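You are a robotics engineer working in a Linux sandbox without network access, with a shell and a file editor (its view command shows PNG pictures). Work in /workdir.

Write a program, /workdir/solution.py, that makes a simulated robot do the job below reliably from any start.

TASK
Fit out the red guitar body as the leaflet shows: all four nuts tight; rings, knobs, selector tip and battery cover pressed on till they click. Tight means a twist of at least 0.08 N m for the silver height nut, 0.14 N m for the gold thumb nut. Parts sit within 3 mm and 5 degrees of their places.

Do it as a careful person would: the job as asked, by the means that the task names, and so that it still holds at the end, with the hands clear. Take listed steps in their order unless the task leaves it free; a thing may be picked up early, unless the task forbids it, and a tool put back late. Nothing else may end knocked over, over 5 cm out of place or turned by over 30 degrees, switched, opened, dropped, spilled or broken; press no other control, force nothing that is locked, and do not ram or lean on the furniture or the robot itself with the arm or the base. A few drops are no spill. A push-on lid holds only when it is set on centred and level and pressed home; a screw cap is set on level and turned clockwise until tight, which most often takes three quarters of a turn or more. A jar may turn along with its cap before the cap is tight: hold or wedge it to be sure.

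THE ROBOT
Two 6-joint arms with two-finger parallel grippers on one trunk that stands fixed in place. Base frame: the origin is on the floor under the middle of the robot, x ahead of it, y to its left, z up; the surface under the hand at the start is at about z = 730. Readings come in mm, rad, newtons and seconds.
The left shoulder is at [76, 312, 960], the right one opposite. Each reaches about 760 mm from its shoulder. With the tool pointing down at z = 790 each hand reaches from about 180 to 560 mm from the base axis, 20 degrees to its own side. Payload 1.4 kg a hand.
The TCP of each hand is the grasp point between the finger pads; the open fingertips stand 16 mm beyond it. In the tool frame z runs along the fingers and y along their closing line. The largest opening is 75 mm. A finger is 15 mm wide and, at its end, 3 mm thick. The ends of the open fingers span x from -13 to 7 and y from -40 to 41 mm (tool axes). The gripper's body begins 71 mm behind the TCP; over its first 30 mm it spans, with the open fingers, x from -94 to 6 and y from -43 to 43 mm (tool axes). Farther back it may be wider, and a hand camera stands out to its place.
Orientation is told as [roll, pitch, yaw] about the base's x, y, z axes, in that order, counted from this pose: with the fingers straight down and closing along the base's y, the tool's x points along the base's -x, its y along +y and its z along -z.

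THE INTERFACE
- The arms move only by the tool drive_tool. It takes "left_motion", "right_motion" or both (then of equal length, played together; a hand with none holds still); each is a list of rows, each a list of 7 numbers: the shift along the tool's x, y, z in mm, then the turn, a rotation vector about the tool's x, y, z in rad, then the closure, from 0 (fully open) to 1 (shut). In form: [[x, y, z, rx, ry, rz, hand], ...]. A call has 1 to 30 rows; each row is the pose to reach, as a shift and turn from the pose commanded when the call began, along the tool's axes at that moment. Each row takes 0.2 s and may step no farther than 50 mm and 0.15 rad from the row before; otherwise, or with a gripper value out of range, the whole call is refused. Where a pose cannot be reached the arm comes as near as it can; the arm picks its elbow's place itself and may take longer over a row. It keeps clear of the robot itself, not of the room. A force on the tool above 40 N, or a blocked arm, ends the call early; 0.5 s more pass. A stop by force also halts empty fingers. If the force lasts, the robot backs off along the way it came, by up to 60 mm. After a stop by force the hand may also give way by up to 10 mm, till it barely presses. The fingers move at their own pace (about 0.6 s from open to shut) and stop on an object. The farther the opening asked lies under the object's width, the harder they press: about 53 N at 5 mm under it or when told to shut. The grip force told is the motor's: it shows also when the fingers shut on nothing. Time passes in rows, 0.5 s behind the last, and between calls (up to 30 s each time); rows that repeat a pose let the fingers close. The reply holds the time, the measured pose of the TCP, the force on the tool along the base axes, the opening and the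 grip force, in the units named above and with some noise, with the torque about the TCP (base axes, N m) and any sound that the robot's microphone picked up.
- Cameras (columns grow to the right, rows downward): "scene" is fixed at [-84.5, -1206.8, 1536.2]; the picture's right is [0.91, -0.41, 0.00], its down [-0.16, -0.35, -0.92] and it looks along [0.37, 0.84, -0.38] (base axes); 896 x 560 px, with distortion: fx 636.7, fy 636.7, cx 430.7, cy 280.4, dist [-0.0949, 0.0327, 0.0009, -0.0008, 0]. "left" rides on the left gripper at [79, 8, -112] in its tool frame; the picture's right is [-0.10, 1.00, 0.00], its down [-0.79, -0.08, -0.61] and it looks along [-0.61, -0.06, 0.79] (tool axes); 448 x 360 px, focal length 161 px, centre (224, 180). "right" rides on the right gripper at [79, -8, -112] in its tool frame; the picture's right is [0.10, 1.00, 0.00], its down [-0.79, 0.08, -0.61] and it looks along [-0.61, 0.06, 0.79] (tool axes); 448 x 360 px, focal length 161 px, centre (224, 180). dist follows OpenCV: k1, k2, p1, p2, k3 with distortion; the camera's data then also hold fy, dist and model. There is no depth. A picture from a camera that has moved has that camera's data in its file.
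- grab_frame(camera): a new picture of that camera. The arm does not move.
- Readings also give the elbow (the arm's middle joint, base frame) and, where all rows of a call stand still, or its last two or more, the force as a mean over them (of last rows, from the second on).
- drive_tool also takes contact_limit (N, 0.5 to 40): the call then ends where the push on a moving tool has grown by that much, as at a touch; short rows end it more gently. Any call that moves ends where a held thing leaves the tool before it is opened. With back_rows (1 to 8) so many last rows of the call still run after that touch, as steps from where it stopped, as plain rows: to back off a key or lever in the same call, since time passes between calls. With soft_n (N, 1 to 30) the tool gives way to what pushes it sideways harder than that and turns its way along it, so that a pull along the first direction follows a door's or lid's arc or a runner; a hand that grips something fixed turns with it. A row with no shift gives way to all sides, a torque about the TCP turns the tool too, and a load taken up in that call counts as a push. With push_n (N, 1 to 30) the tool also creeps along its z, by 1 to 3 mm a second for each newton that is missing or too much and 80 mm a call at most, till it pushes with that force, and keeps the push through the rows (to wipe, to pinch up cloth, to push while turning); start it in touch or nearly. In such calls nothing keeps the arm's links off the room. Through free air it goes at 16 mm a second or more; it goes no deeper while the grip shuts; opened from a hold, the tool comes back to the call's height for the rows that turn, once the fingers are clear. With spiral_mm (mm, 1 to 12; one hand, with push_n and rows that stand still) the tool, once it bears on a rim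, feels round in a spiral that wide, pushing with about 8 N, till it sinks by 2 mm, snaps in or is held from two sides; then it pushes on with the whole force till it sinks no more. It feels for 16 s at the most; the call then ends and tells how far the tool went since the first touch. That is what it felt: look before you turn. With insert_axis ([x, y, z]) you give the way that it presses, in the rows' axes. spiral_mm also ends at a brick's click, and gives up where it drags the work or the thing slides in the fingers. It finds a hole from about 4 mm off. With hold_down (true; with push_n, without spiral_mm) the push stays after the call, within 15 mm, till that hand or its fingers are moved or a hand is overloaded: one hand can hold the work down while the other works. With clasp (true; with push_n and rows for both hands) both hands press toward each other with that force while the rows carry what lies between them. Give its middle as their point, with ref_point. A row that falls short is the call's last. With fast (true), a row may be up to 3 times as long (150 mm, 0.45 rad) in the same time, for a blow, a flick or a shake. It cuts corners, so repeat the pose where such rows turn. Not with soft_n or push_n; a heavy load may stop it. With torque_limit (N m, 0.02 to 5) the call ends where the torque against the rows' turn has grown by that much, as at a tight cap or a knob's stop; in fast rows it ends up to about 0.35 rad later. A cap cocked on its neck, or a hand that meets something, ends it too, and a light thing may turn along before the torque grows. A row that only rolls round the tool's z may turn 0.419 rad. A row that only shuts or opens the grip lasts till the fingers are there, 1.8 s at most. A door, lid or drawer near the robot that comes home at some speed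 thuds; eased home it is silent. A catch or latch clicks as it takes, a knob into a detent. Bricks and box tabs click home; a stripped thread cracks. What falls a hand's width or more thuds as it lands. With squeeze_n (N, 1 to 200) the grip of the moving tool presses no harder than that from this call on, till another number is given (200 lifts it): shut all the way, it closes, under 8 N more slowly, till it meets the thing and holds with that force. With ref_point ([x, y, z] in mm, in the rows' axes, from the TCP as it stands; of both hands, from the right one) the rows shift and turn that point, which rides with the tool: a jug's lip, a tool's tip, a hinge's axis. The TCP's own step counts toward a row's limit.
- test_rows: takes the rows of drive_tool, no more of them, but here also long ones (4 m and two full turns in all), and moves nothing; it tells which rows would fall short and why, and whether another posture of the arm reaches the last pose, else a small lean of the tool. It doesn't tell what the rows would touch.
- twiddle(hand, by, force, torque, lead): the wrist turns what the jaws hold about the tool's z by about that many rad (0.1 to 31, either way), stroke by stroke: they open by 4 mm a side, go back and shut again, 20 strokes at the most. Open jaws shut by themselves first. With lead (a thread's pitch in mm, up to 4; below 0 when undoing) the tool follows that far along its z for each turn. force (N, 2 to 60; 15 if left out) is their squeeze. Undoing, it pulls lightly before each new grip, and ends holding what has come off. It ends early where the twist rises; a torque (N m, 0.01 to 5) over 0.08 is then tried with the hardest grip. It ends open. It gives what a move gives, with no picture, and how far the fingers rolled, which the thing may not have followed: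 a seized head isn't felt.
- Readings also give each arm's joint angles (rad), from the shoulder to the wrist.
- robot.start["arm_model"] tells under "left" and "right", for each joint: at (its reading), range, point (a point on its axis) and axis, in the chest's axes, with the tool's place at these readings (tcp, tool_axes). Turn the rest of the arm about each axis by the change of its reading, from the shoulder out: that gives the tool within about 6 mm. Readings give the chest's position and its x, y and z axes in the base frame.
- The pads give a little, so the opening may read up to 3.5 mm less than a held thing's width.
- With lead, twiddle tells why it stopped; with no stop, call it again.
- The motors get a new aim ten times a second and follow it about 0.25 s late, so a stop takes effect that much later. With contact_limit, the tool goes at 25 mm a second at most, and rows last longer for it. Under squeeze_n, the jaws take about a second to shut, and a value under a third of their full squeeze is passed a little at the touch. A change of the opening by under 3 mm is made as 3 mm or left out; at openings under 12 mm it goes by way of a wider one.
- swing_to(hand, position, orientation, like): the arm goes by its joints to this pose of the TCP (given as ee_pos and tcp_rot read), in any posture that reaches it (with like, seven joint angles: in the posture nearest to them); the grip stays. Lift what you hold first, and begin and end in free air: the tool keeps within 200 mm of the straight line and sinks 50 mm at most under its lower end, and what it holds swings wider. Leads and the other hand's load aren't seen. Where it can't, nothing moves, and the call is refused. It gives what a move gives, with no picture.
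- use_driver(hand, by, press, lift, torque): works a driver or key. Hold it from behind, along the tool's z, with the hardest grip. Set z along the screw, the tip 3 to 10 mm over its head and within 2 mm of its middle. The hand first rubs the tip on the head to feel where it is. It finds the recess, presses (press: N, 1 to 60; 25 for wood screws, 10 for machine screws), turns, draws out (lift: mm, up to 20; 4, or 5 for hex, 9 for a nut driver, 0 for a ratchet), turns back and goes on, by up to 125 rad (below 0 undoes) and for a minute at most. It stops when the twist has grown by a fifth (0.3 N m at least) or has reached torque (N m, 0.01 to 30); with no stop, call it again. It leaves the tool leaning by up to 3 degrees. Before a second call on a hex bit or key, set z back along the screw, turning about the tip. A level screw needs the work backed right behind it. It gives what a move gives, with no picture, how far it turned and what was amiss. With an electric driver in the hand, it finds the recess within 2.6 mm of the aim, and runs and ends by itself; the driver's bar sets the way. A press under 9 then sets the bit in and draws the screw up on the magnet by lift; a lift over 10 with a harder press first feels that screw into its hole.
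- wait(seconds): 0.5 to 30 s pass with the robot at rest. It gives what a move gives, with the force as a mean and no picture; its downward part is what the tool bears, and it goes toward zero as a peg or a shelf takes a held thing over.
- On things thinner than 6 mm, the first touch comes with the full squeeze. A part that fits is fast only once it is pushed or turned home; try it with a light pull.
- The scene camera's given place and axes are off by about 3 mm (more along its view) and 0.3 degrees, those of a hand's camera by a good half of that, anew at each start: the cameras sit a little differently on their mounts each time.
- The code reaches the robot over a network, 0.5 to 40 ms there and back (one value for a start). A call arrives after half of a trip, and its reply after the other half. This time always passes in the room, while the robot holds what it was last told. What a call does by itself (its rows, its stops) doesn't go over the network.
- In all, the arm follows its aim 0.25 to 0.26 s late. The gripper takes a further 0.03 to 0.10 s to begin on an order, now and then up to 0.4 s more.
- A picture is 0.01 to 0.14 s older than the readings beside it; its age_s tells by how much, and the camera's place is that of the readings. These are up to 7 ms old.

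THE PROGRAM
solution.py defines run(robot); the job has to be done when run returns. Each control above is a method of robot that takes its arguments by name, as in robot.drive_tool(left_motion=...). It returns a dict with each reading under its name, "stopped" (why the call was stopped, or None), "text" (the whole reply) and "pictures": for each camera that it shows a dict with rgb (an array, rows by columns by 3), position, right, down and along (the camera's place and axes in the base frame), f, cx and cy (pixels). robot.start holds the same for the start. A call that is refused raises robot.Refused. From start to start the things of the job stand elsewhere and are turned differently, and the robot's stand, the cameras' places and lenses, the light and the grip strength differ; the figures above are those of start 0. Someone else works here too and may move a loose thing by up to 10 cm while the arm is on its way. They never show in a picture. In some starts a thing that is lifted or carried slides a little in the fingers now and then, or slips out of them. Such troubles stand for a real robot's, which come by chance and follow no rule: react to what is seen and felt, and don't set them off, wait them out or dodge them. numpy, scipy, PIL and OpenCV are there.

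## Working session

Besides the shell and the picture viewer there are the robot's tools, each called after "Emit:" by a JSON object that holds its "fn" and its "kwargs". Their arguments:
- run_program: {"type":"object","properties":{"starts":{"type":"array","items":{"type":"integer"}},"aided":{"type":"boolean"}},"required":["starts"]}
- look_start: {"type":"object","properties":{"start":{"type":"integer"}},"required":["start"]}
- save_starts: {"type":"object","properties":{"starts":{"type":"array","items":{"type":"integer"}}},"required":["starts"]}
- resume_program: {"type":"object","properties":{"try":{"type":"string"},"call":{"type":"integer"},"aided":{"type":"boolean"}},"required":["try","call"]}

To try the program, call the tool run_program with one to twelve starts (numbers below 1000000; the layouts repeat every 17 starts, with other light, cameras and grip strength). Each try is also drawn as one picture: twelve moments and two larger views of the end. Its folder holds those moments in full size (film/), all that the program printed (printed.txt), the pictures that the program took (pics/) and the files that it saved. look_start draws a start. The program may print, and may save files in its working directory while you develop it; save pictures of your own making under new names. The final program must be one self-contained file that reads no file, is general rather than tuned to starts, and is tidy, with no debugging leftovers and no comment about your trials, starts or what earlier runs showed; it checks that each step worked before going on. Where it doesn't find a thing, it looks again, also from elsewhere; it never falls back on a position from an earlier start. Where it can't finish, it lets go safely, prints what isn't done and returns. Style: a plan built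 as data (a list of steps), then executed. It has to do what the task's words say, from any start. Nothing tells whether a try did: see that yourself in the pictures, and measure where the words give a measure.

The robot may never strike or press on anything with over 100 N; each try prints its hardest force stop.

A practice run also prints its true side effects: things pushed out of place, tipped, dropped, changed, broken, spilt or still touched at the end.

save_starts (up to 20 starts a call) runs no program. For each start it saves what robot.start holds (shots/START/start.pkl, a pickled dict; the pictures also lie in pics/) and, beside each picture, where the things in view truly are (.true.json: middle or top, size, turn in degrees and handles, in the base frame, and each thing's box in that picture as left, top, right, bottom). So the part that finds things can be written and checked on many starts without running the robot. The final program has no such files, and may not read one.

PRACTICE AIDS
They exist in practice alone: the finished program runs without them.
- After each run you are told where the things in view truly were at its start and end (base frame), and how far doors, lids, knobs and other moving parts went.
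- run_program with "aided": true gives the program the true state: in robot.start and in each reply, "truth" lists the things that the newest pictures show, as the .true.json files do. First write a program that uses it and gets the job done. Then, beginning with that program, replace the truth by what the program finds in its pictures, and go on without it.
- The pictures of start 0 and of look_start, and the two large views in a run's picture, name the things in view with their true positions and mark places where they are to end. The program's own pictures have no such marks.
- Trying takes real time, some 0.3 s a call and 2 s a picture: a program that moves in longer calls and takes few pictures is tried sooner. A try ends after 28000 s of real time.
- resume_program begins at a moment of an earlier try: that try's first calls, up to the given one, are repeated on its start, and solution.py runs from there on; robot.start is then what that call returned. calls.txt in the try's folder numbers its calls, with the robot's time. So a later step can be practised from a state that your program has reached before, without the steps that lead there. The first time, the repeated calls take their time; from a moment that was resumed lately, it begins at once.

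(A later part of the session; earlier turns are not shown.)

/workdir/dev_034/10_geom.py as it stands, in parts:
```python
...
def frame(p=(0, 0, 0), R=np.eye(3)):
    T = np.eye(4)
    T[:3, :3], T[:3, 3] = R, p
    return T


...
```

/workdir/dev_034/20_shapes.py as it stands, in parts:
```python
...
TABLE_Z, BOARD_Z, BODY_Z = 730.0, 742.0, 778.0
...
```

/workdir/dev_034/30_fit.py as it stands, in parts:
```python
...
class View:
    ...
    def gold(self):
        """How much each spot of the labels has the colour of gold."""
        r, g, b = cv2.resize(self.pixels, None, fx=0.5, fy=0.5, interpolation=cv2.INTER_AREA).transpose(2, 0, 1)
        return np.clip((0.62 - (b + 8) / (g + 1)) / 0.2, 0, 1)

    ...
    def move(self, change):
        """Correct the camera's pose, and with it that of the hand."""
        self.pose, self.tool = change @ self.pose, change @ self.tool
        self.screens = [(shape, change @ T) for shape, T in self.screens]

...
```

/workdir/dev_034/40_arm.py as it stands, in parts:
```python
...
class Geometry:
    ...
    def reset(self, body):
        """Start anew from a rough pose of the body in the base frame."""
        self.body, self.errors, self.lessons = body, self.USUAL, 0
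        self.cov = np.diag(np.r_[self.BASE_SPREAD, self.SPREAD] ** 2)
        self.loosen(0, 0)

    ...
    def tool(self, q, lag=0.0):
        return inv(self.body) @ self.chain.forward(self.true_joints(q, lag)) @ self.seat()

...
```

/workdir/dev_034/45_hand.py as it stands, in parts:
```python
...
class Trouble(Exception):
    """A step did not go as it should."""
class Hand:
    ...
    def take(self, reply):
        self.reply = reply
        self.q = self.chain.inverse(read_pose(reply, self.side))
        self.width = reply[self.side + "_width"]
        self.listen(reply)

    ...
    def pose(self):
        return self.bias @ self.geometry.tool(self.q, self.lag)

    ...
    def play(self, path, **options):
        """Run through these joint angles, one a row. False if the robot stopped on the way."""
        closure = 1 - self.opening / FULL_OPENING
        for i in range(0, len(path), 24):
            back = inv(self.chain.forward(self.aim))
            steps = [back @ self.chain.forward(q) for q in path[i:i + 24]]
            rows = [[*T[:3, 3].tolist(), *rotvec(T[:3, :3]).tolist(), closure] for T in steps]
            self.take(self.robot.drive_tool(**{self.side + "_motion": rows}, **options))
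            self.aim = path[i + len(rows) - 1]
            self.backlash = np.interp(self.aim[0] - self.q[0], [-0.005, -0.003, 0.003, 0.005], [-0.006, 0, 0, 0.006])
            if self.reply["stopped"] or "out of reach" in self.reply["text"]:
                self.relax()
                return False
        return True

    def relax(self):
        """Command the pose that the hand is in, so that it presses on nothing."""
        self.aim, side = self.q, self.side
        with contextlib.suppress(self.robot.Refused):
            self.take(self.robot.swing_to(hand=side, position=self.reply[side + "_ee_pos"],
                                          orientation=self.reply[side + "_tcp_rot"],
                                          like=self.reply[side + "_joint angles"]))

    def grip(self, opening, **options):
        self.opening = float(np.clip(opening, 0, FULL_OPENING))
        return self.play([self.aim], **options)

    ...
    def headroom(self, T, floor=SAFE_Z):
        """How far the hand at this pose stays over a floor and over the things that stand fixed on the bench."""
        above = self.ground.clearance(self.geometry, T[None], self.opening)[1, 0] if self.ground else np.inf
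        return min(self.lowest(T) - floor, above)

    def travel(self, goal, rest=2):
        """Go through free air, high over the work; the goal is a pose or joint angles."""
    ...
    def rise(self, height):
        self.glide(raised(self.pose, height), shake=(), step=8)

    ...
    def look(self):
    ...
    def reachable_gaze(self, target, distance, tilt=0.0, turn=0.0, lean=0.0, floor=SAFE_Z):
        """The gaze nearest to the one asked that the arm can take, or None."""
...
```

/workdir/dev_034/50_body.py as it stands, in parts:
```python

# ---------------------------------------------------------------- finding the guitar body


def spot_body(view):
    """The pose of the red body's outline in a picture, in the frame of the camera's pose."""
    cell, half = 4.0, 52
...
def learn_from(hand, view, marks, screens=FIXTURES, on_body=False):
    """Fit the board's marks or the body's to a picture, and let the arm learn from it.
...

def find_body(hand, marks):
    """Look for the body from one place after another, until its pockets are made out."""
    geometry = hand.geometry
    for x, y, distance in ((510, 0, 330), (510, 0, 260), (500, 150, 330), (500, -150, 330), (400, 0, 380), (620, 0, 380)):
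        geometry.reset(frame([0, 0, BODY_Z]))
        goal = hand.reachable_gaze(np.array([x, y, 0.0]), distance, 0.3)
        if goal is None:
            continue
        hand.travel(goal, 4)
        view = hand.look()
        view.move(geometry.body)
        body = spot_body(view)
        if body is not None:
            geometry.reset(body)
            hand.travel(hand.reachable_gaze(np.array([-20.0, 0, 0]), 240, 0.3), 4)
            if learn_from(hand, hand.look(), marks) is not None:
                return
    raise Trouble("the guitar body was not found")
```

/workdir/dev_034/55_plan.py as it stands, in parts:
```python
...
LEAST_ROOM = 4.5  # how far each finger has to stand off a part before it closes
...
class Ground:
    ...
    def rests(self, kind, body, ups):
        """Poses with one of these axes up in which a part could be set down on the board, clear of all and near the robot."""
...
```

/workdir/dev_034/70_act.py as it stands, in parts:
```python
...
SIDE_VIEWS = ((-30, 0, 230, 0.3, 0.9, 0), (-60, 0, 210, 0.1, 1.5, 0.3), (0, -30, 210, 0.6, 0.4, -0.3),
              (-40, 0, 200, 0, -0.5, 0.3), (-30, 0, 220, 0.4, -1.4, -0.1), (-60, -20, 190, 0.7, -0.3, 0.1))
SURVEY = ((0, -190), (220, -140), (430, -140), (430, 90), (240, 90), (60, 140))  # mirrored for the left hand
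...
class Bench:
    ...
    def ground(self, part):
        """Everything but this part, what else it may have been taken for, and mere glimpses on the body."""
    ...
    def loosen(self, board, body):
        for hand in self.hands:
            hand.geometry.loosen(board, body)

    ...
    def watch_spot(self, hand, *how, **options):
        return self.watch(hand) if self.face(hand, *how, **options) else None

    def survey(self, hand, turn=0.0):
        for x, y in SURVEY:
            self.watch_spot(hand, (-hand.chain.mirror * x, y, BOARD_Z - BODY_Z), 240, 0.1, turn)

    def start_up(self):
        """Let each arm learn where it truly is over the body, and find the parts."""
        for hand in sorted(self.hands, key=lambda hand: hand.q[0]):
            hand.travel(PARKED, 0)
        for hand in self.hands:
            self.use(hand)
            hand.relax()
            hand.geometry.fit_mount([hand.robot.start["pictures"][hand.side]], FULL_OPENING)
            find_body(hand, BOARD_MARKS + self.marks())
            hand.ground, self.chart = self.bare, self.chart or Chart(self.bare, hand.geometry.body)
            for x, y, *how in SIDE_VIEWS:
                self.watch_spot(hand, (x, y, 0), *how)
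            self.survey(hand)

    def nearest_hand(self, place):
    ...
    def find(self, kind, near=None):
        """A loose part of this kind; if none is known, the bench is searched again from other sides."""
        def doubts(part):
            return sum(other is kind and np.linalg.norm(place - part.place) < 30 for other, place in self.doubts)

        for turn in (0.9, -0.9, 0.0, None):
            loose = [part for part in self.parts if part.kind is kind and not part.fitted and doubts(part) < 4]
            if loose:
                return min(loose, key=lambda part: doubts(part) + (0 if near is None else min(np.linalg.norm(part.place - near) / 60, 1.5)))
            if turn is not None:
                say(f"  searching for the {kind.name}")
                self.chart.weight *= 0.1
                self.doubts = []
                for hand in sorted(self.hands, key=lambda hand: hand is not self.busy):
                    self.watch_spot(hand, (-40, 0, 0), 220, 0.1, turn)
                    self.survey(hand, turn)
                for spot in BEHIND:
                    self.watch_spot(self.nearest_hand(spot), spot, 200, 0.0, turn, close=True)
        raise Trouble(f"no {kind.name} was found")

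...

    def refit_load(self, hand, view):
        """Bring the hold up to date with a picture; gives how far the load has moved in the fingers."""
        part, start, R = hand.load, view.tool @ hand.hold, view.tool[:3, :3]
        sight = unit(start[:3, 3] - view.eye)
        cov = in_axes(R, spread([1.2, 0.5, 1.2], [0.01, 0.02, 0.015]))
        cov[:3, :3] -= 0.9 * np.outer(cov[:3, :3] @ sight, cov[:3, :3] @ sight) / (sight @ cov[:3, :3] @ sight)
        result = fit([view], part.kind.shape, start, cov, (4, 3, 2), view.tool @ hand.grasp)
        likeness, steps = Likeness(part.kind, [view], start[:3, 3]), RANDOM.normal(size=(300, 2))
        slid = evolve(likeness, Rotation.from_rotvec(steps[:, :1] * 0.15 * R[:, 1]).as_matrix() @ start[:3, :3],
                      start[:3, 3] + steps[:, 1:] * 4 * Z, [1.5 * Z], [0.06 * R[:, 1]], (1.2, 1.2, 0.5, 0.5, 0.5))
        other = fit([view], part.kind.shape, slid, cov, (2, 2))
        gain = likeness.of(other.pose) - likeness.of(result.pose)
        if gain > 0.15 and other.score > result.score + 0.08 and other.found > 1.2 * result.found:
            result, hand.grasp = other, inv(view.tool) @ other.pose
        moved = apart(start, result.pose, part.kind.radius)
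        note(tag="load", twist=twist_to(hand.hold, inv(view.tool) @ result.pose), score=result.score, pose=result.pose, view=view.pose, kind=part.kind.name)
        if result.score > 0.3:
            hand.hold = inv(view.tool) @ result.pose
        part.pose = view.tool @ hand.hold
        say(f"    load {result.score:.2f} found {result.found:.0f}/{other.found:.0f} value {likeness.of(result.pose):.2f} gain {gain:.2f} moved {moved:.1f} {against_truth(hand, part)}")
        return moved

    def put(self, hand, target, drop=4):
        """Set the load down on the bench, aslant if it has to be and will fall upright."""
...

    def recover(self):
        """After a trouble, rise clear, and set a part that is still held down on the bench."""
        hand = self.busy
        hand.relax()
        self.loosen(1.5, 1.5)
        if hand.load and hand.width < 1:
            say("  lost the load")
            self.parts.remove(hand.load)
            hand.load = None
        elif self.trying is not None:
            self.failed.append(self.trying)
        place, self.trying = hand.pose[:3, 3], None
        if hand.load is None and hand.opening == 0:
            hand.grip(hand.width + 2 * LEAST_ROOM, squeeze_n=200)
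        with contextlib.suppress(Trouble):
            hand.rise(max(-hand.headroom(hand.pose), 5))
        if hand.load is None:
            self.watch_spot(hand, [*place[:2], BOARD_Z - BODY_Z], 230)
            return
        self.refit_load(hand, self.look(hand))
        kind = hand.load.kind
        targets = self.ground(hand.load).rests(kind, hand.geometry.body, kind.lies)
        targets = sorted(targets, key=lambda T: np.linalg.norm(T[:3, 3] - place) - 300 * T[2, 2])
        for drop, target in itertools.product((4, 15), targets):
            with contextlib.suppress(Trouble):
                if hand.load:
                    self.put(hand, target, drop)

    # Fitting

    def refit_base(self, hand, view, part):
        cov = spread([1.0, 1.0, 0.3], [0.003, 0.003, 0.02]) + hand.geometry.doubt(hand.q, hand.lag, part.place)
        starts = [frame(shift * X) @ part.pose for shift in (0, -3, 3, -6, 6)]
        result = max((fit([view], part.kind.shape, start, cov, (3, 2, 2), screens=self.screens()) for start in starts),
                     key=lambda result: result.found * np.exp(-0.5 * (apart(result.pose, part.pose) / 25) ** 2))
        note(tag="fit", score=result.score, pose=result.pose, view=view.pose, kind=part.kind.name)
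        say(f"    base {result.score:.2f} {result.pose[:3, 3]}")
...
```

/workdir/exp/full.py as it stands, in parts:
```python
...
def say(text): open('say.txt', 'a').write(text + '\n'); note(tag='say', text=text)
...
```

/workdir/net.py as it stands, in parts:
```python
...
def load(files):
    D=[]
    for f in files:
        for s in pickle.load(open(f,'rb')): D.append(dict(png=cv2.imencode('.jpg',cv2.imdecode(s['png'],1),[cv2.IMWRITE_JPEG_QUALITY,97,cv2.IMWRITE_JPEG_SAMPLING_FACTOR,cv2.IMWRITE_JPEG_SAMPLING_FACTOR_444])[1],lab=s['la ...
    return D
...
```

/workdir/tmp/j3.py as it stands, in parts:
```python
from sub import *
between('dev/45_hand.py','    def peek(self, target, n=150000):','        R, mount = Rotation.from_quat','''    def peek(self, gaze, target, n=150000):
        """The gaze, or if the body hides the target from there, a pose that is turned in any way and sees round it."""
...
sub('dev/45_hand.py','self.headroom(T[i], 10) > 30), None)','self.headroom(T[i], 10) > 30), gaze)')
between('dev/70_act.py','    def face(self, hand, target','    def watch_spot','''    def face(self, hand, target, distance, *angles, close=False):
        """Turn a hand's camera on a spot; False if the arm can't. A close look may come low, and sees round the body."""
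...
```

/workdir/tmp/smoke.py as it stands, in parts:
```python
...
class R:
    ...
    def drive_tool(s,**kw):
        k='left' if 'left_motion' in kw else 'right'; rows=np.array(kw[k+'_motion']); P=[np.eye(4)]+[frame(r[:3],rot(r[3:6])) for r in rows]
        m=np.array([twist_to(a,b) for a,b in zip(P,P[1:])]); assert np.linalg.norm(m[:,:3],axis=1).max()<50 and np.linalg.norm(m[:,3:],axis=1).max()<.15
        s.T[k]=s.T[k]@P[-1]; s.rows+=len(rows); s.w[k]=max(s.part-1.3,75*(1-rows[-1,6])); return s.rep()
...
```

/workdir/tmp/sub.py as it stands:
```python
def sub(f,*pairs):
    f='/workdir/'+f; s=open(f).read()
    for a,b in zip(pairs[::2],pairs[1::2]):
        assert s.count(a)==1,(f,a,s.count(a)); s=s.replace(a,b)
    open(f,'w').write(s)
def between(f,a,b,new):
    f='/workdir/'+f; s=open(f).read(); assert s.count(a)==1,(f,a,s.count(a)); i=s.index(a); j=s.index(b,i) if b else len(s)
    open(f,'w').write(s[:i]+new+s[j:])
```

```bash
cd /workdir && cat dev/head.txt dev/10_geom.py dev/20_shapes.py; head -c 400 dev/95_weights.py; cat final.py
```

```text
"""Fit out the red guitar body as the leaflet shows.

PLAN lists the leaflet's parts in their order; run() carries it out step by step. Everything is found in the
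pictures of the hand cameras: a small net names the parts, and models of their edges give their poses. The same
fits teach each arm where it truly is. A part is taken (and set down between holds if it lies awkwardly), felt
into its place, screwed tight or pressed till it clicks, and checked before the next one is begun.
"""

import base64
import contextlib
import functools
import io
import itertools
import zlib
from dataclasses import dataclass, field, replace
from types import SimpleNamespace

import cv2
import numpy as np
from scipy.spatial import ConvexHull
from scipy.spatial.transform import Rotation

# ---------------------------------------------------------------- geometry

X, Y, Z = np.eye(3)
DOWN = np.diag([-1.0, 1.0, -1.0])  # tool axes with the fingers straight down
RANDOM = np.random.default_rng(0)


def unit(v):
    return v / (np.linalg.norm(v, axis=-1, keepdims=True) + 1e-12)


def cross(a, b):
    i, j = [1, 2, 0], [2, 0, 1]
    return a[..., i] * b[..., j] - a[..., j] * b[..., i]


def rot(vector):
    return cv2.Rodrigues(np.array(vector, float))[0]


def rotvec(R):
    return cv2.Rodrigues(np.ascontiguousarray(R, float))[0].ravel()


def frame(p=(0, 0, 0), R=np.eye(3)):
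    T = np.eye(4)
    T[:3, :3], T[:3, 3] = R, p
    return T


def inv(T):
    return frame(-T[:3, :3].T @ T[:3, 3], T[:3, :3].T)


def apply(T, points):
    return np.asarray(points, float) @ T[:3, :3].T + T[:3, 3]


def nudge(T, twist):
    """T shifted by twist[:3] and turned about its own origin by twist[3:], in world axes."""
    return frame(T[:3, 3] + twist[:3], rot(twist[3:]) @ T[:3, :3])


def twist_to(T, goal):
    return np.r_[goal[:3, 3] - T[:3, 3], rotvec(goal[:3, :3] @ T[:3, :3].T)]


def apart(a, b, lever=50.0):
    """How far two poses differ, with turns counted at this lever."""
    return np.linalg.norm(twist_to(a, b) * np.repeat([1, lever], 3))


def levelled(T, height):
    """T without its tilt, at this height."""
    return frame([*T[:2, 3], height], rot(np.arctan2(T[1, 0], T[0, 0]) * Z))


def carry(origin, other):
    """The matrix that turns a twist about one origin into the same motion about another."""
    M = np.eye(6)
    M[:3, 3:] = cross(np.eye(3), other - origin).T
    return M


def raised(T, height):
    return frame(T[:3, 3] + height * Z, T[:3, :3])


def about(centre, turn):
    """A turn about the upright line through a point."""
    return frame(centre, rot(turn * Z)) @ frame(-centre)


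def angle(a, b):
    return float(np.arccos(np.clip(unit(a) @ unit(b), -1, 1)))


def turn_onto(a, b):
    """The least rotation that takes direction a to direction b."""
    axis = cross(a, b)
    if np.linalg.norm(axis) < 1e-9:
        axis = cross(a, X if abs(a[0]) < 0.9 else Y)
    return rot(unit(axis) * angle(a, b))


def spread(shift, turn):
    """A diagonal pose covariance from standard deviations in mm and rad."""
    return np.diag(np.r_[np.broadcast_to(shift, 3), np.broadcast_to(turn, 3)] ** 2.0)


def in_axes(R, cov):
    """A pose covariance that is given in a frame's own axes, in the world's."""
    M = np.kron(np.eye(2), R)
    return M @ cov @ M.T


def circle(r, x=0.0, y=0.0, n=24):
    t = np.arange(n) * 2 * np.pi / n
    return np.c_[x + r * np.cos(t), y + r * np.sin(t)]


def rectangle(length, width, x=0.0, y=0.0, corner=0.0):
    signs = np.array([[1, 1], [-1, 1], [-1, -1], [1, -1]])
    centres = signs * [length / 2 - corner, width / 2 - corner] + [x, y]
    if not corner:
        return centres
    t = np.arange(4)[:, None] * np.pi / 2 + np.linspace(0, np.pi / 2, 4)
    return (centres[:, None] + corner * np.stack([np.cos(t), np.sin(t)], -1)).reshape(-1, 2)


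def at_height(outline, z):
    return np.c_[outline, np.full(len(outline), float(z))]


class Solid:
    """A convex body: its corners and its bounding planes."""

    def __init__(self, points):
        self.hull = ConvexHull(points)
        self.corners = np.asarray(points, float)[self.hull.vertices]
        self.planes = np.unique(self.hull.equations.round(5), axis=0)
        self.middle = self.corners.mean(0)
        self.radius = np.linalg.norm(self.corners - self.middle, axis=1).max()

    def blocks(self, points, eye):
        """Which lines of sight from the eye to these points pass through the body."""
        a = points @ self.planes[:, :3].T + self.planes[:, 3]
        b = (self.planes[:, :3] @ eye + self.planes[:, 3]) - a
        t = -a / np.where(np.abs(b) < 1e-9, 1e-9, b)
        enter = np.where(b < 0, t, 0).max(1)
        leave = np.where(b >= 0, t, 1).min(1)
        return (leave - enter) * np.linalg.norm(eye - points, axis=1) > 0.5

    def gap(self, points):
        """A lower bound of each point's distance from the body; negative inside."""
        return (points @ self.planes[:, :3].T + self.planes[:, 3]).max(-1)


class Shape:
    """Convex solids, and samples along the edges that a picture of them may show.

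    A sample is a row: point, direction, the normals of the two faces, whether it shows
    only as an outline, weight, and whether it is a pocket's rim (dark inside).
    """

    def __init__(self, step=2.5):
        self.step, self.solids, self.edges = step, [], np.zeros((0, 15))

    def line(self, a, b, n1, n2, smooth=False, weight=1.0, rim=False):
        length = np.linalg.norm(b - a)
        n = max(1, round(length / self.step))
        points = a + (b - a) * ((np.arange(n) + 0.5) / n)[:, None]
        rest = np.r_[unit(b - a), n1, n2, smooth, weight * length / n / self.step, rim]
        self.edges = np.vstack([self.edges, np.c_[points, np.tile(rest, (n, 1))]])
        return self

    def solid(self, *layers, weight=1.0):
        """Add the convex hull of (outline, height) layers."""
        body = Solid(np.vstack([at_height(*layer) for layer in layers]))
        self.solids.append(body)
        hull = body.hull
        for i, j in np.ndindex(hull.neighbors.shape):
            k = hull.neighbors[i, j]
            n1, n2 = hull.equations[i, :3], hull.equations[k, :3]
            if weight and k > i and n1 @ n2 < 0.9999:
                a, b = hull.points[np.delete(hull.simplices[i], j)]
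                self.line(a, b, n1, n2, n1 @ n2 > 0.6, weight)
        return self

    def prism(self, outline, low, high, weight=1.0):
        return self.solid((outline, low), (outline, high), weight=weight)

    def lathe(self, *profile, x=0.0, y=0.0, weight=1.0):
        """Add a turned body from (radius, height) pairs."""
        n = 24 if max(r for r, _ in profile) > 4 else 12
        return self.solid(*[(circle(r, x, y, n), z) for r, z in profile], weight=weight)

    def mark(self, outline, z, side=1, weight=1.0, rim=False):
        """Add a closed line on a face that looks up (side 1) or down (side -1)."""
        points = at_height(outline, z)
        for a, b in zip(points, np.roll(points, -1, 0)):
            self.line(a, b, side * Z, side * Z, False, weight, rim)
        return self

    def rounded(self, inset):
        """Draw the edges in a little, as they show on a body whose edges are rounded."""
        n1, n2 = self.edges[:, 6:9], self.edges[:, 9:12]
        alike = (n1 * n2).sum(1, keepdims=True)
        self.edges[:, :3] -= inset * (n1 + n2) / (1 + alike) * (alike < 0.9999)
        return self

    def corners(self):
        return np.vstack([body.corners for body in self.solids])

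    def skin(self, n):
        """About n even samples of the surface: points, and normals as long as the area that each stands for."""
        faces = np.vstack([body.hull.points[body.hull.simplices] for body in self.solids])
        normals = np.vstack([body.hull.equations[:, :3] for body in self.solids])
        area = np.cumsum(np.linalg.norm(cross(faces[:, 1] - faces[:, 0], faces[:, 2] - faces[:, 0]), axis=1)) / 2
        k = np.arange(n)[:, None] + 0.5
        i = np.searchsorted(area, k[:, 0] / n * area[-1])
        u, v = np.sqrt(k * 0.7549 % 1), k * 0.5698 % 1
        points = (1 - u) * faces[i, 0] + u * (1 - v) * faces[i, 1] + u * v * faces[i, 2]
        outside = self.gap(points + 0.3 * normals[i]) > 0
        return points[outside], normals[i][outside] * area[-1] / n

    def blocks(self, points, eye):
        hidden = np.zeros(len(points), bool)
        for body in self.solids:
            near = np.linalg.norm(cross(unit(points - eye), body.middle - eye), axis=1) < body.radius
            hidden[near] |= body.blocks(points[near], eye)
        return hidden

    def gap(self, points):
        return np.min([body.gap(points) for body in self.solids], 0)

    def seen_from(self, eye):
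        """The edge samples that an eye at this place in the shape's own frame can see."""
        e = self.edges
        sight = unit(eye - e[:, :3])
        f1, f2 = (sight * e[:, 6:9]).sum(1), (sight * e[:, 9:12]).sum(1)
        e = e[np.where(e[:, 12] > 0, f1 * f2 < 0, np.maximum(f1, f2) > 0.12)]
        return e[~self.blocks(e[:, :3] + 0.5 * (e[:, 6:9] + e[:, 9:12]), eye)]

    def outline_only(self):
        shape = Shape()
        shape.edges = self.edges
        return shape


# ---------------------------------------------------------------- the things of the job (mm)

TABLE_Z, BOARD_Z, BODY_Z = 730.0, 742.0, 778.0
SHAFT_X = 27.8


def pickup_shape():
    side = rectangle(37.3, 69.1, corner=2)
    shape = Shape().solid((side, -11), (side, 11.6), (rectangle(35.3, 67.1, corner=1), 12.6))
    shape.prism(rectangle(34, 66), -13, -11, weight=0).mark(rectangle(36.3, 68.1), 12.7, weight=0.5)
    for x in (-9, 9):
        for y in (np.arange(6) - 2.5) * 10.2:
            shape.mark(circle(2.5, x, y, 6), 13.6, weight=0.6)
    return shape


def bar_shape(width, length, half, y, bore):
    shape = Shape().prism(rectangle(width, length), -half, half)
    return shape.mark(circle(bore, 0, y, 10), half).mark(circle(bore, 0, -y, 10), half).rounded(0.15)


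def plate_shape():
    square, arched = rectangle(97.6, 29.9, corner=6.5), rectangle(97.6, 29.9, corner=13)
    shape = Shape().prism(np.vstack([square[square[:, 0] < 0], arched[arched[:, 0] > 0]]), -2, 1.0)
    for x in (-SHAFT_X, SHAFT_X):
        shape.lathe((8.5, -16.5), (10, -15), (10, -2), x=x, weight=0.5).lathe((5.3, 1), (5.3, 3), x=x, weight=0)
        shape.lathe((2.7, 1), (2.7, 13.6), (1, 16.5), x=x, weight=1.5)
    return shape.rounded(-0.1)


def selector_shape():
    shape = Shape(2).lathe((8.6, -21), (8.6, -5), weight=0.6).lathe((16, -5), (16, -3.7))
    return shape.lathe((7.5, -3.7), (7.5, 4.5)).lathe((1.8, 4.5), (1.8, 18.5), (0.7, 20.5), weight=1.5)


def battery_shape():
    shape = Shape().prism(rectangle(44.8, 25.4, -1.5), -8.5, 8.5)
    shape.prism(rectangle(3, 18, 22.4), -3, 3, weight=0).rounded(0.35)
    band = np.c_[np.full(4, 7.5), rectangle(25.4, 17)]  # where the white end begins
    for a, b in zip(band, np.roll(band, -1, 0)):
        shape.line(a, b, *[unit((a + b) * [0, 1, 1])] * 2, weight=2)
    return shape


def ring_shape():
    outer, inner = rectangle(52, 92), rectangle(39.6, 72.1)
    shape = Shape()
    shape.edges = Shape().prism(outer, -4, 4).mark(inner, 4).mark(inner, -4).rounded(0.25).edges
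    for i in range(4):
        shape.prism(np.array([outer[i - 1], outer[i], inner[i], inner[i - 1]]), -4, 4, weight=0)
    return shape


def nut_shape(r, half, bore):
    shape = Shape(2).lathe((r, -half), (r, half))
    return shape.mark(circle(bore, n=10), half).mark(circle(bore, n=10), -half, -1).rounded(0.15)


def knob_shape():
    shape = Shape(2).lathe((10.6, -7.9), (10, 5.3), (8.6, 8.4)).lathe((10, -8.5), (10, -7.9), weight=0)
    return shape.mark(circle(8.5), 8.5, weight=1.5).mark(circle(3.2, n=10), -8.5, -1, weight=0.3)


def tip_shape():
    dome = [(5.9 * np.cos(t), 5 + 4.6 * np.sin(t)) for t in (0, 0.45, 0.9, 1.35)]
    return Shape(1.5).lathe((6, -9.5), *dome).mark(circle(2.1, n=10), -9.5, -1)


def cover_shape():
    shape = Shape().prism(rectangle(66, 58, corner=2.7), -4, -0.9)
    return shape.prism(rectangle(33, 11.2), -0.9, 9, weight=0.4).prism(rectangle(56, 48), -9, -4, weight=0).rounded(0.3)


def finger_shape(side):
    """One finger about the TCP, with its inner face at y = 0, and the outline that the camera sees."""
    def section(front, back, outer, outer_back):
        return np.array([[front, 0], [front, outer], [back, outer_back], [back, 0]]) * [1, side]
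    waist = (section(7, -22, 5.2, 3), -7)
    shape = Shape(2).solid((section(7, -5, 2, 2), 15.5), waist, weight=0)
    shape.solid(waist, (section(8, -80, 26, 12), -64), weight=0)
    facing = unit(np.array([0.6, 0, -0.8]))
    for nodes in ([[8.1, 0.7, 13.7], [6.8, 4.2, 3.5], [6.8, 5.2, -7.5], [7.7, 20.4, -47.5]],
                  [[-3.7, -0.4, 13.7], [-17, -0.4, -1.5], [-49.5, 1.9, -37.5]]):
        nodes = np.array(nodes) * [1, side, 1]
        for a, b in zip(nodes, nodes[1:]):
            shape.line(a, b, facing, facing)
    return shape


FINGERS = {side: finger_shape(side) for side in (-1, 1)}
PALM = Shape().prism(rectangle(104, 96, -42), -101, -60, weight=0).lathe((34, -240), (34, -101), x=-44, weight=0)


def hand_pieces(width):
    return [(FINGERS[side], frame([0, side * width / 2, 0])) for side in (-1, 1)] + [(PALM, np.eye(4))]


# The guitar body's frame lies in its top face, with x toward the neck.
OUTLINE = np.array([
    (-170, 0), (-167, 35), (-160, 66), (-144, 97), (-119, 118), (-91, 126), (-56, 124), (-35, 114), (-10, 97),
    (10, 90), (30, 88), (50, 93), (81, 104), (116, 108), (147, 102), (167, 90), (172, 77), (162, 60), (131, 50),
    (111, 35), (106, 19), (106, -22), (94, -48), (107, -73), (107, -94), (93, -106), (71, -109), (40, -100),
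    (15, -90), (-5, -87), (-30, -92), (-56, -106), (-81, -123), (-111, -126), (-137, -117), (-154, -97),
    (-165, -63), (-169, -30)], float)
BOARD, TABLE = rectangle(850, 330, 3.2, -20.1), rectangle(1400, 470, 0, 15)
LEAFLET_X, LEAFLET_Y, LEAFLET_SLOPE = 240, 198, 3.0  # the room that the leaflet takes as it leans behind the board
TAIL_X, TAIL_Y, TAIL_TOP = -126.5, 41.0, 25.0
BRIDGE_X, BRIDGE_Y, BRIDGE_TOP = -79.3, 37.0, 21.0
PICKUP_X = (-28.5, 47.6)
PLATE_AT, BATTERY_AT, SELECTOR_AT = (-94.0, -83.1), (-88.5, 88.0), (65.7, -78.2)


def pocket_shapes():
    """Each pocket's rim, and the hollow under it."""
    def pocket(rim, depth, *hollows):
        hollow = Shape()
        for outline in hollows or [rim]:
            hollow.prism(outline, -depth, 1, weight=0)
        return Shape(3).mark(rim, 0, rim=True), hollow
    corner = np.array([[49.5, 27.4], [21.2, 27.4], [21.2, 48]]) / 2
    half = np.vstack([corner, corner[::-1] * [-1, 1]])
    return {"silver pickup": pocket(rectangle(38.9, 70.9, PICKUP_X[0]), 14),
            "black pickup": pocket(rectangle(38.9, 70.9, PICKUP_X[1]), 14),
            "plate": pocket(rectangle(79.2, 21.7, *PLATE_AT), 17),
            "battery": pocket(np.vstack([half, -half]) + BATTERY_AT, 22.5,
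                              rectangle(49.5, 27.4, *BATTERY_AT), rectangle(21.2, 48, *BATTERY_AT)),
            "selector": pocket(circle(9.5, *SELECTOR_AT, 16), 18)}


class Body(Shape):
    """The guitar body, which hides what lies behind it or in it, except through its pockets."""

    def __init__(self):
        super().__init__()
        x, y = OUTLINE.T
        for part in (x <= -30, (x >= -35) & (x <= 50), (x >= 30) & (y > 0), (x >= 40) & (x <= 107) & (y < 95)):
            self.prism(OUTLINE[part], BOARD_Z - BODY_Z, -0.5, weight=0)

    def blocks(self, points, eye):
        hidden = super().blocks(points, eye)
        under = points[hidden]
        crossing = under + (eye - under) * (-under[:, 2:] / (eye[2] - under[:, 2:]))
        hidden[hidden] = np.min([np.maximum(hollow.gap(crossing), hollow.gap(under) - 4) for hollow in HOLLOWS], 0) > 0
        return hidden


def posts_shape():
    shape = Shape(2)
    for x, y, top in ((TAIL_X, TAIL_Y, TAIL_TOP), (BRIDGE_X, BRIDGE_Y, BRIDGE_TOP)):
        for side in (-1, 1):
            shape.lathe((2.2, 0), (2.2, top - 1.5), (1, top), x=x, y=side * y)
    return shape


POCKETS = {name: rim for name, (rim, _) in pocket_shapes().items()}
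HOLLOWS = [hollow for _, hollow in pocket_shapes().values()]
BODY, POSTS = Body(), posts_shape()
BODY_PLAY = spread([1.5, 1.5, 0.05], [1e-4, 1e-4, 0.008])  # how far the body shifts between its pegs
BOARD_MARKS = [(Shape(10).mark(BOARD, BOARD_Z - BODY_Z, weight=0.7), np.eye(4))]
LEAFLET = Shape().solid((rectangle(2 * LEAFLET_X, 100, 0, LEAFLET_Y + 50), TABLE_Z - BODY_Z),
                        (rectangle(2 * LEAFLET_X, 10, 0, LEAFLET_Y + 95), 280), weight=0)
FIXTURES = [(BODY, np.eye(4)), (LEAFLET, np.eye(4))]


# For each layer of the net: scales and biases (float16), then weights (int8); packed.
NET_WEIGHTS = """
c-m~bS*&GQn%}kNJ?}H#d59YkIaFq4R%H!6LU&rSuna;rLP&rc5C|SXhzF2Bf(LBbV0f~OkU?!M1~C}7-R|n{65U3)?OStJPLUZy#*Mi1aOShm+4EjAJ6<aD
p(CUlOA$Brw7&2E{eJtNzjT=Gm;0LsU*G#{2fumn`u^`8z=QDcx7t7d>i++H@ZTQ%2m8+s|N8FBqpe^1y+8Ob{&@Sl|JEP<S8x5(@Bj86|0my_|H|+GUh<FZ
@BM54ulJAY?>_$HpZ?Lm@&~{E^%?}WUmac+PT`Hia{v|t<>waHb"final.py [OUT]: the tidy program, without the logging lines; lists unused names"
import build,re,ast,sys,collections
src=''.join(l for l in build.source().splitlines(True) if not re.match(r'\s*(say|note)\(',l))
head=open('/workdir/dev/head.txt').read()
src=head+src
open(sys.argv[1] if len(sys.argv)>1 else '/workdir/tmp/final_solution.py','w').write(src)
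tree=ast.parse(src)
for f in ast.walk(tree):
    if isinstance(f,ast.FunctionDef):
        st={n.id for n in ast.walk(f) if isinstance(n,ast.Name) and isinstance(n.ctx,ast.Store)}|{a.arg for a in f.args.args}
        ld={n.id for n in ast.walk(f) if isinstance(n,ast.Name) and isinstance(n.ctx,ast.Load)}
        for n in st-ld-{'_','self'}: print('unused',f.name,n)
code=src[:src.index('NET_WEIGHTS = ')]
names=[n.name for n in ast.walk(tree) if isinstance(n,(ast.FunctionDef,ast.ClassDef))]+[t.id for n in tree.body if isinstance(n,ast.Assign) for t in ast.walk(n) if isinstance(t,ast.Name) and isinstance(t.ctx,ast.Store)]
names+=[n.attr for n in ast.walk(tree) if isinstance(n,ast.Attribute) and isinstance(n.ctx,ast.Store)]
for n in set(names):
    if len(re.findall(r'\b'+n+r'\b',code))<2 and not n.startswith('__') and n not in('run','NET_WEIGHTS'): print('once',n)
L=code.splitlines(); print(len(L),'lines; long',sum(len(l)>120 for l in L),'max',max(map(len,L)), 'bytes',len(src))
exec(compile(src,'final','exec'),{'__name__':'x'}) if False else None
```

```bash
cd /workdir && cat > tmp/ed.py <<'EOF'
exec(open('/workdir/tmp/sub.py').read())
between('dev/50_body.py','def find_body(hand, marks):',None,'''def find_body(hand, marks):
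    """Look for the body from one place after another, until its pockets are made out."""
    def view_of(x, y, distance):
        goal = hand.reachable_gaze(np.array([x, y, 0.0]), distance, 0.3)
        if goal is None:
            raise Trouble("a view was out of reach")
        hand.travel(goal, 4)
        return hand.look()

    for place in BODY_VIEWS:
        with contextlib.suppress(Trouble):
            hand.geometry.reset(frame([0, 0, BODY_Z]))
            view = view_of(*place)
            view.move(hand.geometry.body)
            body = spot_body(view)
            if body is not None:
                hand.geometry.reset(body)
                if learn_from(hand, view_of(-20, 0, 240), marks) is not None:
                    return
    raise Trouble("the guitar body was not found")
''')
sub('dev/50_body.py','''finding the guitar body

''','''finding the guitar body

BODY_VIEWS = ((510, 0, 330), (510, 0, 260), (500, 150, 330), (500, -150, 330), (400, 0, 380), (620, 0, 380))

''')
sub('dev/45_hand.py','''            self.take(self.robot.drive_tool(**{self.side + "_motion": rows}, **options))
''','''            try:
                self.take(self.robot.drive_tool(**{self.side + "_motion": rows}, **options))
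            except self.robot.Refused as refusal:
                raise Trouble("a move was refused") from refusal
''')
sub('dev/70_act.py','''    def survey(self, hand, turn=0.0):
        for x, y in SURVEY:
            self.watch_spot(hand, (-hand.chain.mirror * x, y, BOARD_Z - BODY_Z), 240, 0.1, turn)
''','''    def survey(self, hand, side_views, turn=0.0):
        """Look at the body and over the hand's half of the bench; a view that the arm does not get to is left out."""
        views = [((x, y, 0), *how) for x, y, *how in side_views]
        views += [((-hand.chain.mirror * x, y, BOARD_Z - BODY_Z), 240, 0.1, turn) for x, y in SURVEY]
        for view in views:
            with contextlib.suppress(Trouble):
                self.watch_spot(hand, *view)
''','''            for x, y, *how in SIDE_VIEWS:
                self.watch_spot(hand, (x, y, 0), *how)
            self.survey(hand)
''','''            self.survey(hand, SIDE_VIEWS)
''','''                    self.watch_spot(hand, (-40, 0, 0), 220, 0.1, turn)
                    self.survey(hand, turn)
''','''                    self.survey(hand, [(-40, 0, 220, 0.1, turn)], turn)
''','''    def refit_load(self, hand, view):
        """Bring the hold up to date with a picture; gives how far the load has moved in the fingers."""
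        part, start, R = hand.load, view.tool @ hand.hold, view.tool[:3, :3]
''','''    def holds(self, hand):
        """Whether a hand has a load; one that has slipped out is struck off the list of the parts."""
        if hand.load and hand.width < 1:
            say("  lost the load")
            self.parts = [part for part in self.parts if part is not hand.load]
            hand.load = self.trying = None
        return hand.load is not None

    def refit_load(self, hand, view):
        """Bring the hold up to date with a picture; gives how far the load has moved in the fingers."""
        part, start, R = hand.load, view.tool @ hand.hold, view.tool[:3, :3]
        if not self.holds(hand):
            raise Trouble(f"the {part.kind.name} slipped out of the fingers")
''')
between('dev/70_act.py','    def recover(self):','    # Fitting','''    def recover(self):
        """After a trouble, rise clear, and set a part that is still held down on the bench."""
        hand = self.busy
        hand.relax()
        self.loosen(1.5, 1.5)
        if not self.holds(hand) and hand.opening == 0:
            hand.grip(hand.width + 2 * LEAST_ROOM, squeeze_n=200)
        if self.trying is not None:
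            self.failed.append(self.trying)
        place, self.trying = hand.pose[:3, 3], None
        with contextlib.suppress(Trouble):
            hand.rise(max(-hand.headroom(hand.pose), 5))
        if not self.holds(hand):
            self.watch_spot(hand, [*place[:2], BOARD_Z - BODY_Z], 230)
            return
        self.refit_load(hand, self.look(hand))
        kind = hand.load.kind
        targets = self.ground(hand.load).rests(kind, hand.geometry.body, kind.lies)
        targets = sorted(targets, key=lambda T: np.linalg.norm(T[:3, 3] - place) - 300 * T[2, 2])
        for drop, target in itertools.product((4, 15), targets):
            with contextlib.suppress(Trouble):
                if self.holds(hand):
                    self.put(hand, target, drop)

''')
sub('dev/30_fit.py','''        r, g, b = cv2.resize(self.pixels, None, fx=0.5, fy=0.5, interpolation=cv2.INTER_AREA).transpose(2, 0, 1)
        return np.clip((0.62 - (b + 8) / (g + 1)) / 0.2, 0, 1)''','''        half = cv2.resize(self.pixels, None, fx=0.5, fy=0.5, interpolation=cv2.INTER_AREA)
        return np.clip((0.62 - (half[..., 2] + 8) / (half[..., 1] + 1)) / 0.2, 0, 1)''')
EOF
python3 tmp/ed.py && ./b.sh && python3 final.py && awk 'length>120 && !/^[^ ]*$/{print FILENAME":"FNR": "$0}' dev/[1-8]*.py | grep -v "say(\|note(" | cut -c1-175
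```

```text
2519 lines; long 33 max 140 bytes 229627
dev/25_kinds.py:155:     return either_way(*[Pinch(centre * axis + s * cross(Z, axis), axis, width, 4 * Z, 1, final=False) for s in (-reach, 0, reach)])
dev/40_arm.py:108:     SPREAD = np.r_[0.01, [0.03] * 2, [0.05] * 3, 0.002, 0.002, 0.008, 0.01, 0.1, [0.3] * 3, [0.002] * 3, 0.3, 0.3, 0.001]
dev/40_arm.py:164:         return np.c_[away @ back, joints @ basis, seat, away[:, [0, 1, 5]] * on_body], wobble @ wobble.T + spread(0.2, 5e-4)
dev/45_hand.py:118:         points = HAND_CORNERS if self.load is None else np.vstack([HAND_CORNERS, apply(self.hold, self.load.kind.corners)])
dev/45_hand.py:145:         """Go straight to a pose, leading each joint by its friction, and shake the joints to rest on it; gives the miss."""
dev/45_hand.py:304:         return next((T[i] for i in order[usable[order]][:2000] if self.sees(T[i], spots) and self.headroom(T[i], 10) > 30), gaze)
dev/55_plan.py:69:         """How far each pose of a hand that is open so wide stays above everything: with scant and with ample margins."""
dev/55_plan.py:95:         """Poses with one of these axes up in which a part could be set down on the board, clear of all and near the robot."""
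dev/55_plan.py:97:         xy = np.stack(np.meshgrid(*[np.arange(0, n, 4) for n in self.SIZE]), -1).reshape(-1, 2) * self.CELL + self.CORNER
dev/55_plan.py:202:                 best = (total.min(), (hand, tools[np.unravel_index(total.argmin(), total.shape)], 2 * np.pi * steps / ROUND))
dev/55_plan.py:222:         return pose_costs(hand, ground, way[:, None] @ tools, 0.0, graze=graze, spare=0.01, room=0, cant_limit=0.9)[0].max(0)
dev/55_plan.py:228:             R = Rotation.from_rotvec(RANDOM.normal(size=(n, 3)) * size * (np.arange(n) >= 10)[:, None]).as_matrix() @ tools[:, :3, :3]
dev/55_plan.py:240:     way_left, options, best = ground.ways(skin - part.place * [1, 1, 0], [hand.shoulder for hand in hands]), [], (np.inf, None)
dev/55_plan.py:247:             options.append((min(take, 10 + way_left[tuple(ground.cells(end[:2])[::-1])] / 15) + length / 60 + 40 / brink, shift))
dev/60_see.py:107:             cue = (own * (not kind.two_sided), labels[..., -1]) if kind.gold is None else ((own + other) * clear, view.gold)
dev/60_see.py:143:         step = np.maximum(xx * dy * dy - 2 * xy * dx * dy + yy * dx * dx - 0.5 * (xx * dx * dx + 2 * xy * dx * dy + yy * dy * dy), 0)
dev/60_see.py:158:     return sample(image, padded.reshape(-1, 256, 2)).reshape(len(padded), -1)[:len(uv)] if len(uv) else np.zeros((0, image.shape[2]))
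dev/60_see.py:170:     """A random search for the pose of the highest value: from these poses, along these shifts and turns, in ever smaller steps."""
dev/60_see.py:221:             found.append(rated(evolve(standing, R, p, 3 * np.eye(3), [0.25 * Z], (None, None, None, 1.2, 1.2, 0.5, 0.5, 0.5))))
dev/60_see.py:224:             found += leant(pose, RANDOM.uniform(0.15, 1, (300, 1)) * (side * axis + RANDOM.normal(size=(300, 3)) * 0.35))
dev/60_see.py:230:     return max((pose, pose @ frame(R=rot(np.pi * Z))), key=lambda T: fit(views, kind.shape, T, spread(1, 0.015), (3, 2)).found)
dev/70_act.py:34:             same = near and (other.kind is RING) == (part.kind is RING) or other.kind is part.kind and part.kind.count == 1
dev/70_act.py:74:         hand.align(view, expected if body is None else fit([view], self.marks(), body, cov, (3, 2), expected, screens).pose)
dev/70_act.py:94:         """Find the pose of a part that was charted at a spot anew, if it is seen from much nearer, or has been moved."""
dev/70_act.py:106:         """Turn a hand's camera on a spot; False if the arm can't. A close look may come low, and sees round the body."""
dev/70_act.py:149:                 return min(loose, key=lambda part: doubts(part) + (0 if near is None else min(np.linalg.norm(part.place - near) / 60, 1.5)))
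dev/70_act.py:168:         """A loose part's pose in these views, how well the best of them shows it, and whether one doubts or gainsays it."""
dev/70_act.py:181:         """Bring a loose part's pose up to date; False if it is not there. Views from before it was moved are dropped."""
dev/70_act.py:396:         """Bring the load over its place and dab it on the rim, each time where the hole most likely is, till it sinks in."""
dev/70_act.py:421:             offset = 4.5 * unit(tool[:2, 1]) if feeling else OFFSETS.reshape(-1, 2)[cv2.GaussianBlur(belief, (0, 0), 3).argmax()]
dev/70_act.py:504:         """Where a part truly sits that should be at home, from one view or, in doubt, from more; None if it is not there."""
dev/70_act.py:509:                 seated = fit(views, kind.shape, home, spread([1, 1, 0.5], [0.005, 0.005, 0.02]), (3, 2, 2), home, self.screens())
dev/70_act.py:510:                 others = [fit(views, kind.shape, raised(home, high), spread([1, 1, 4], [0.05, 0.05, 0.02]), (3, 2, 2), home,
```

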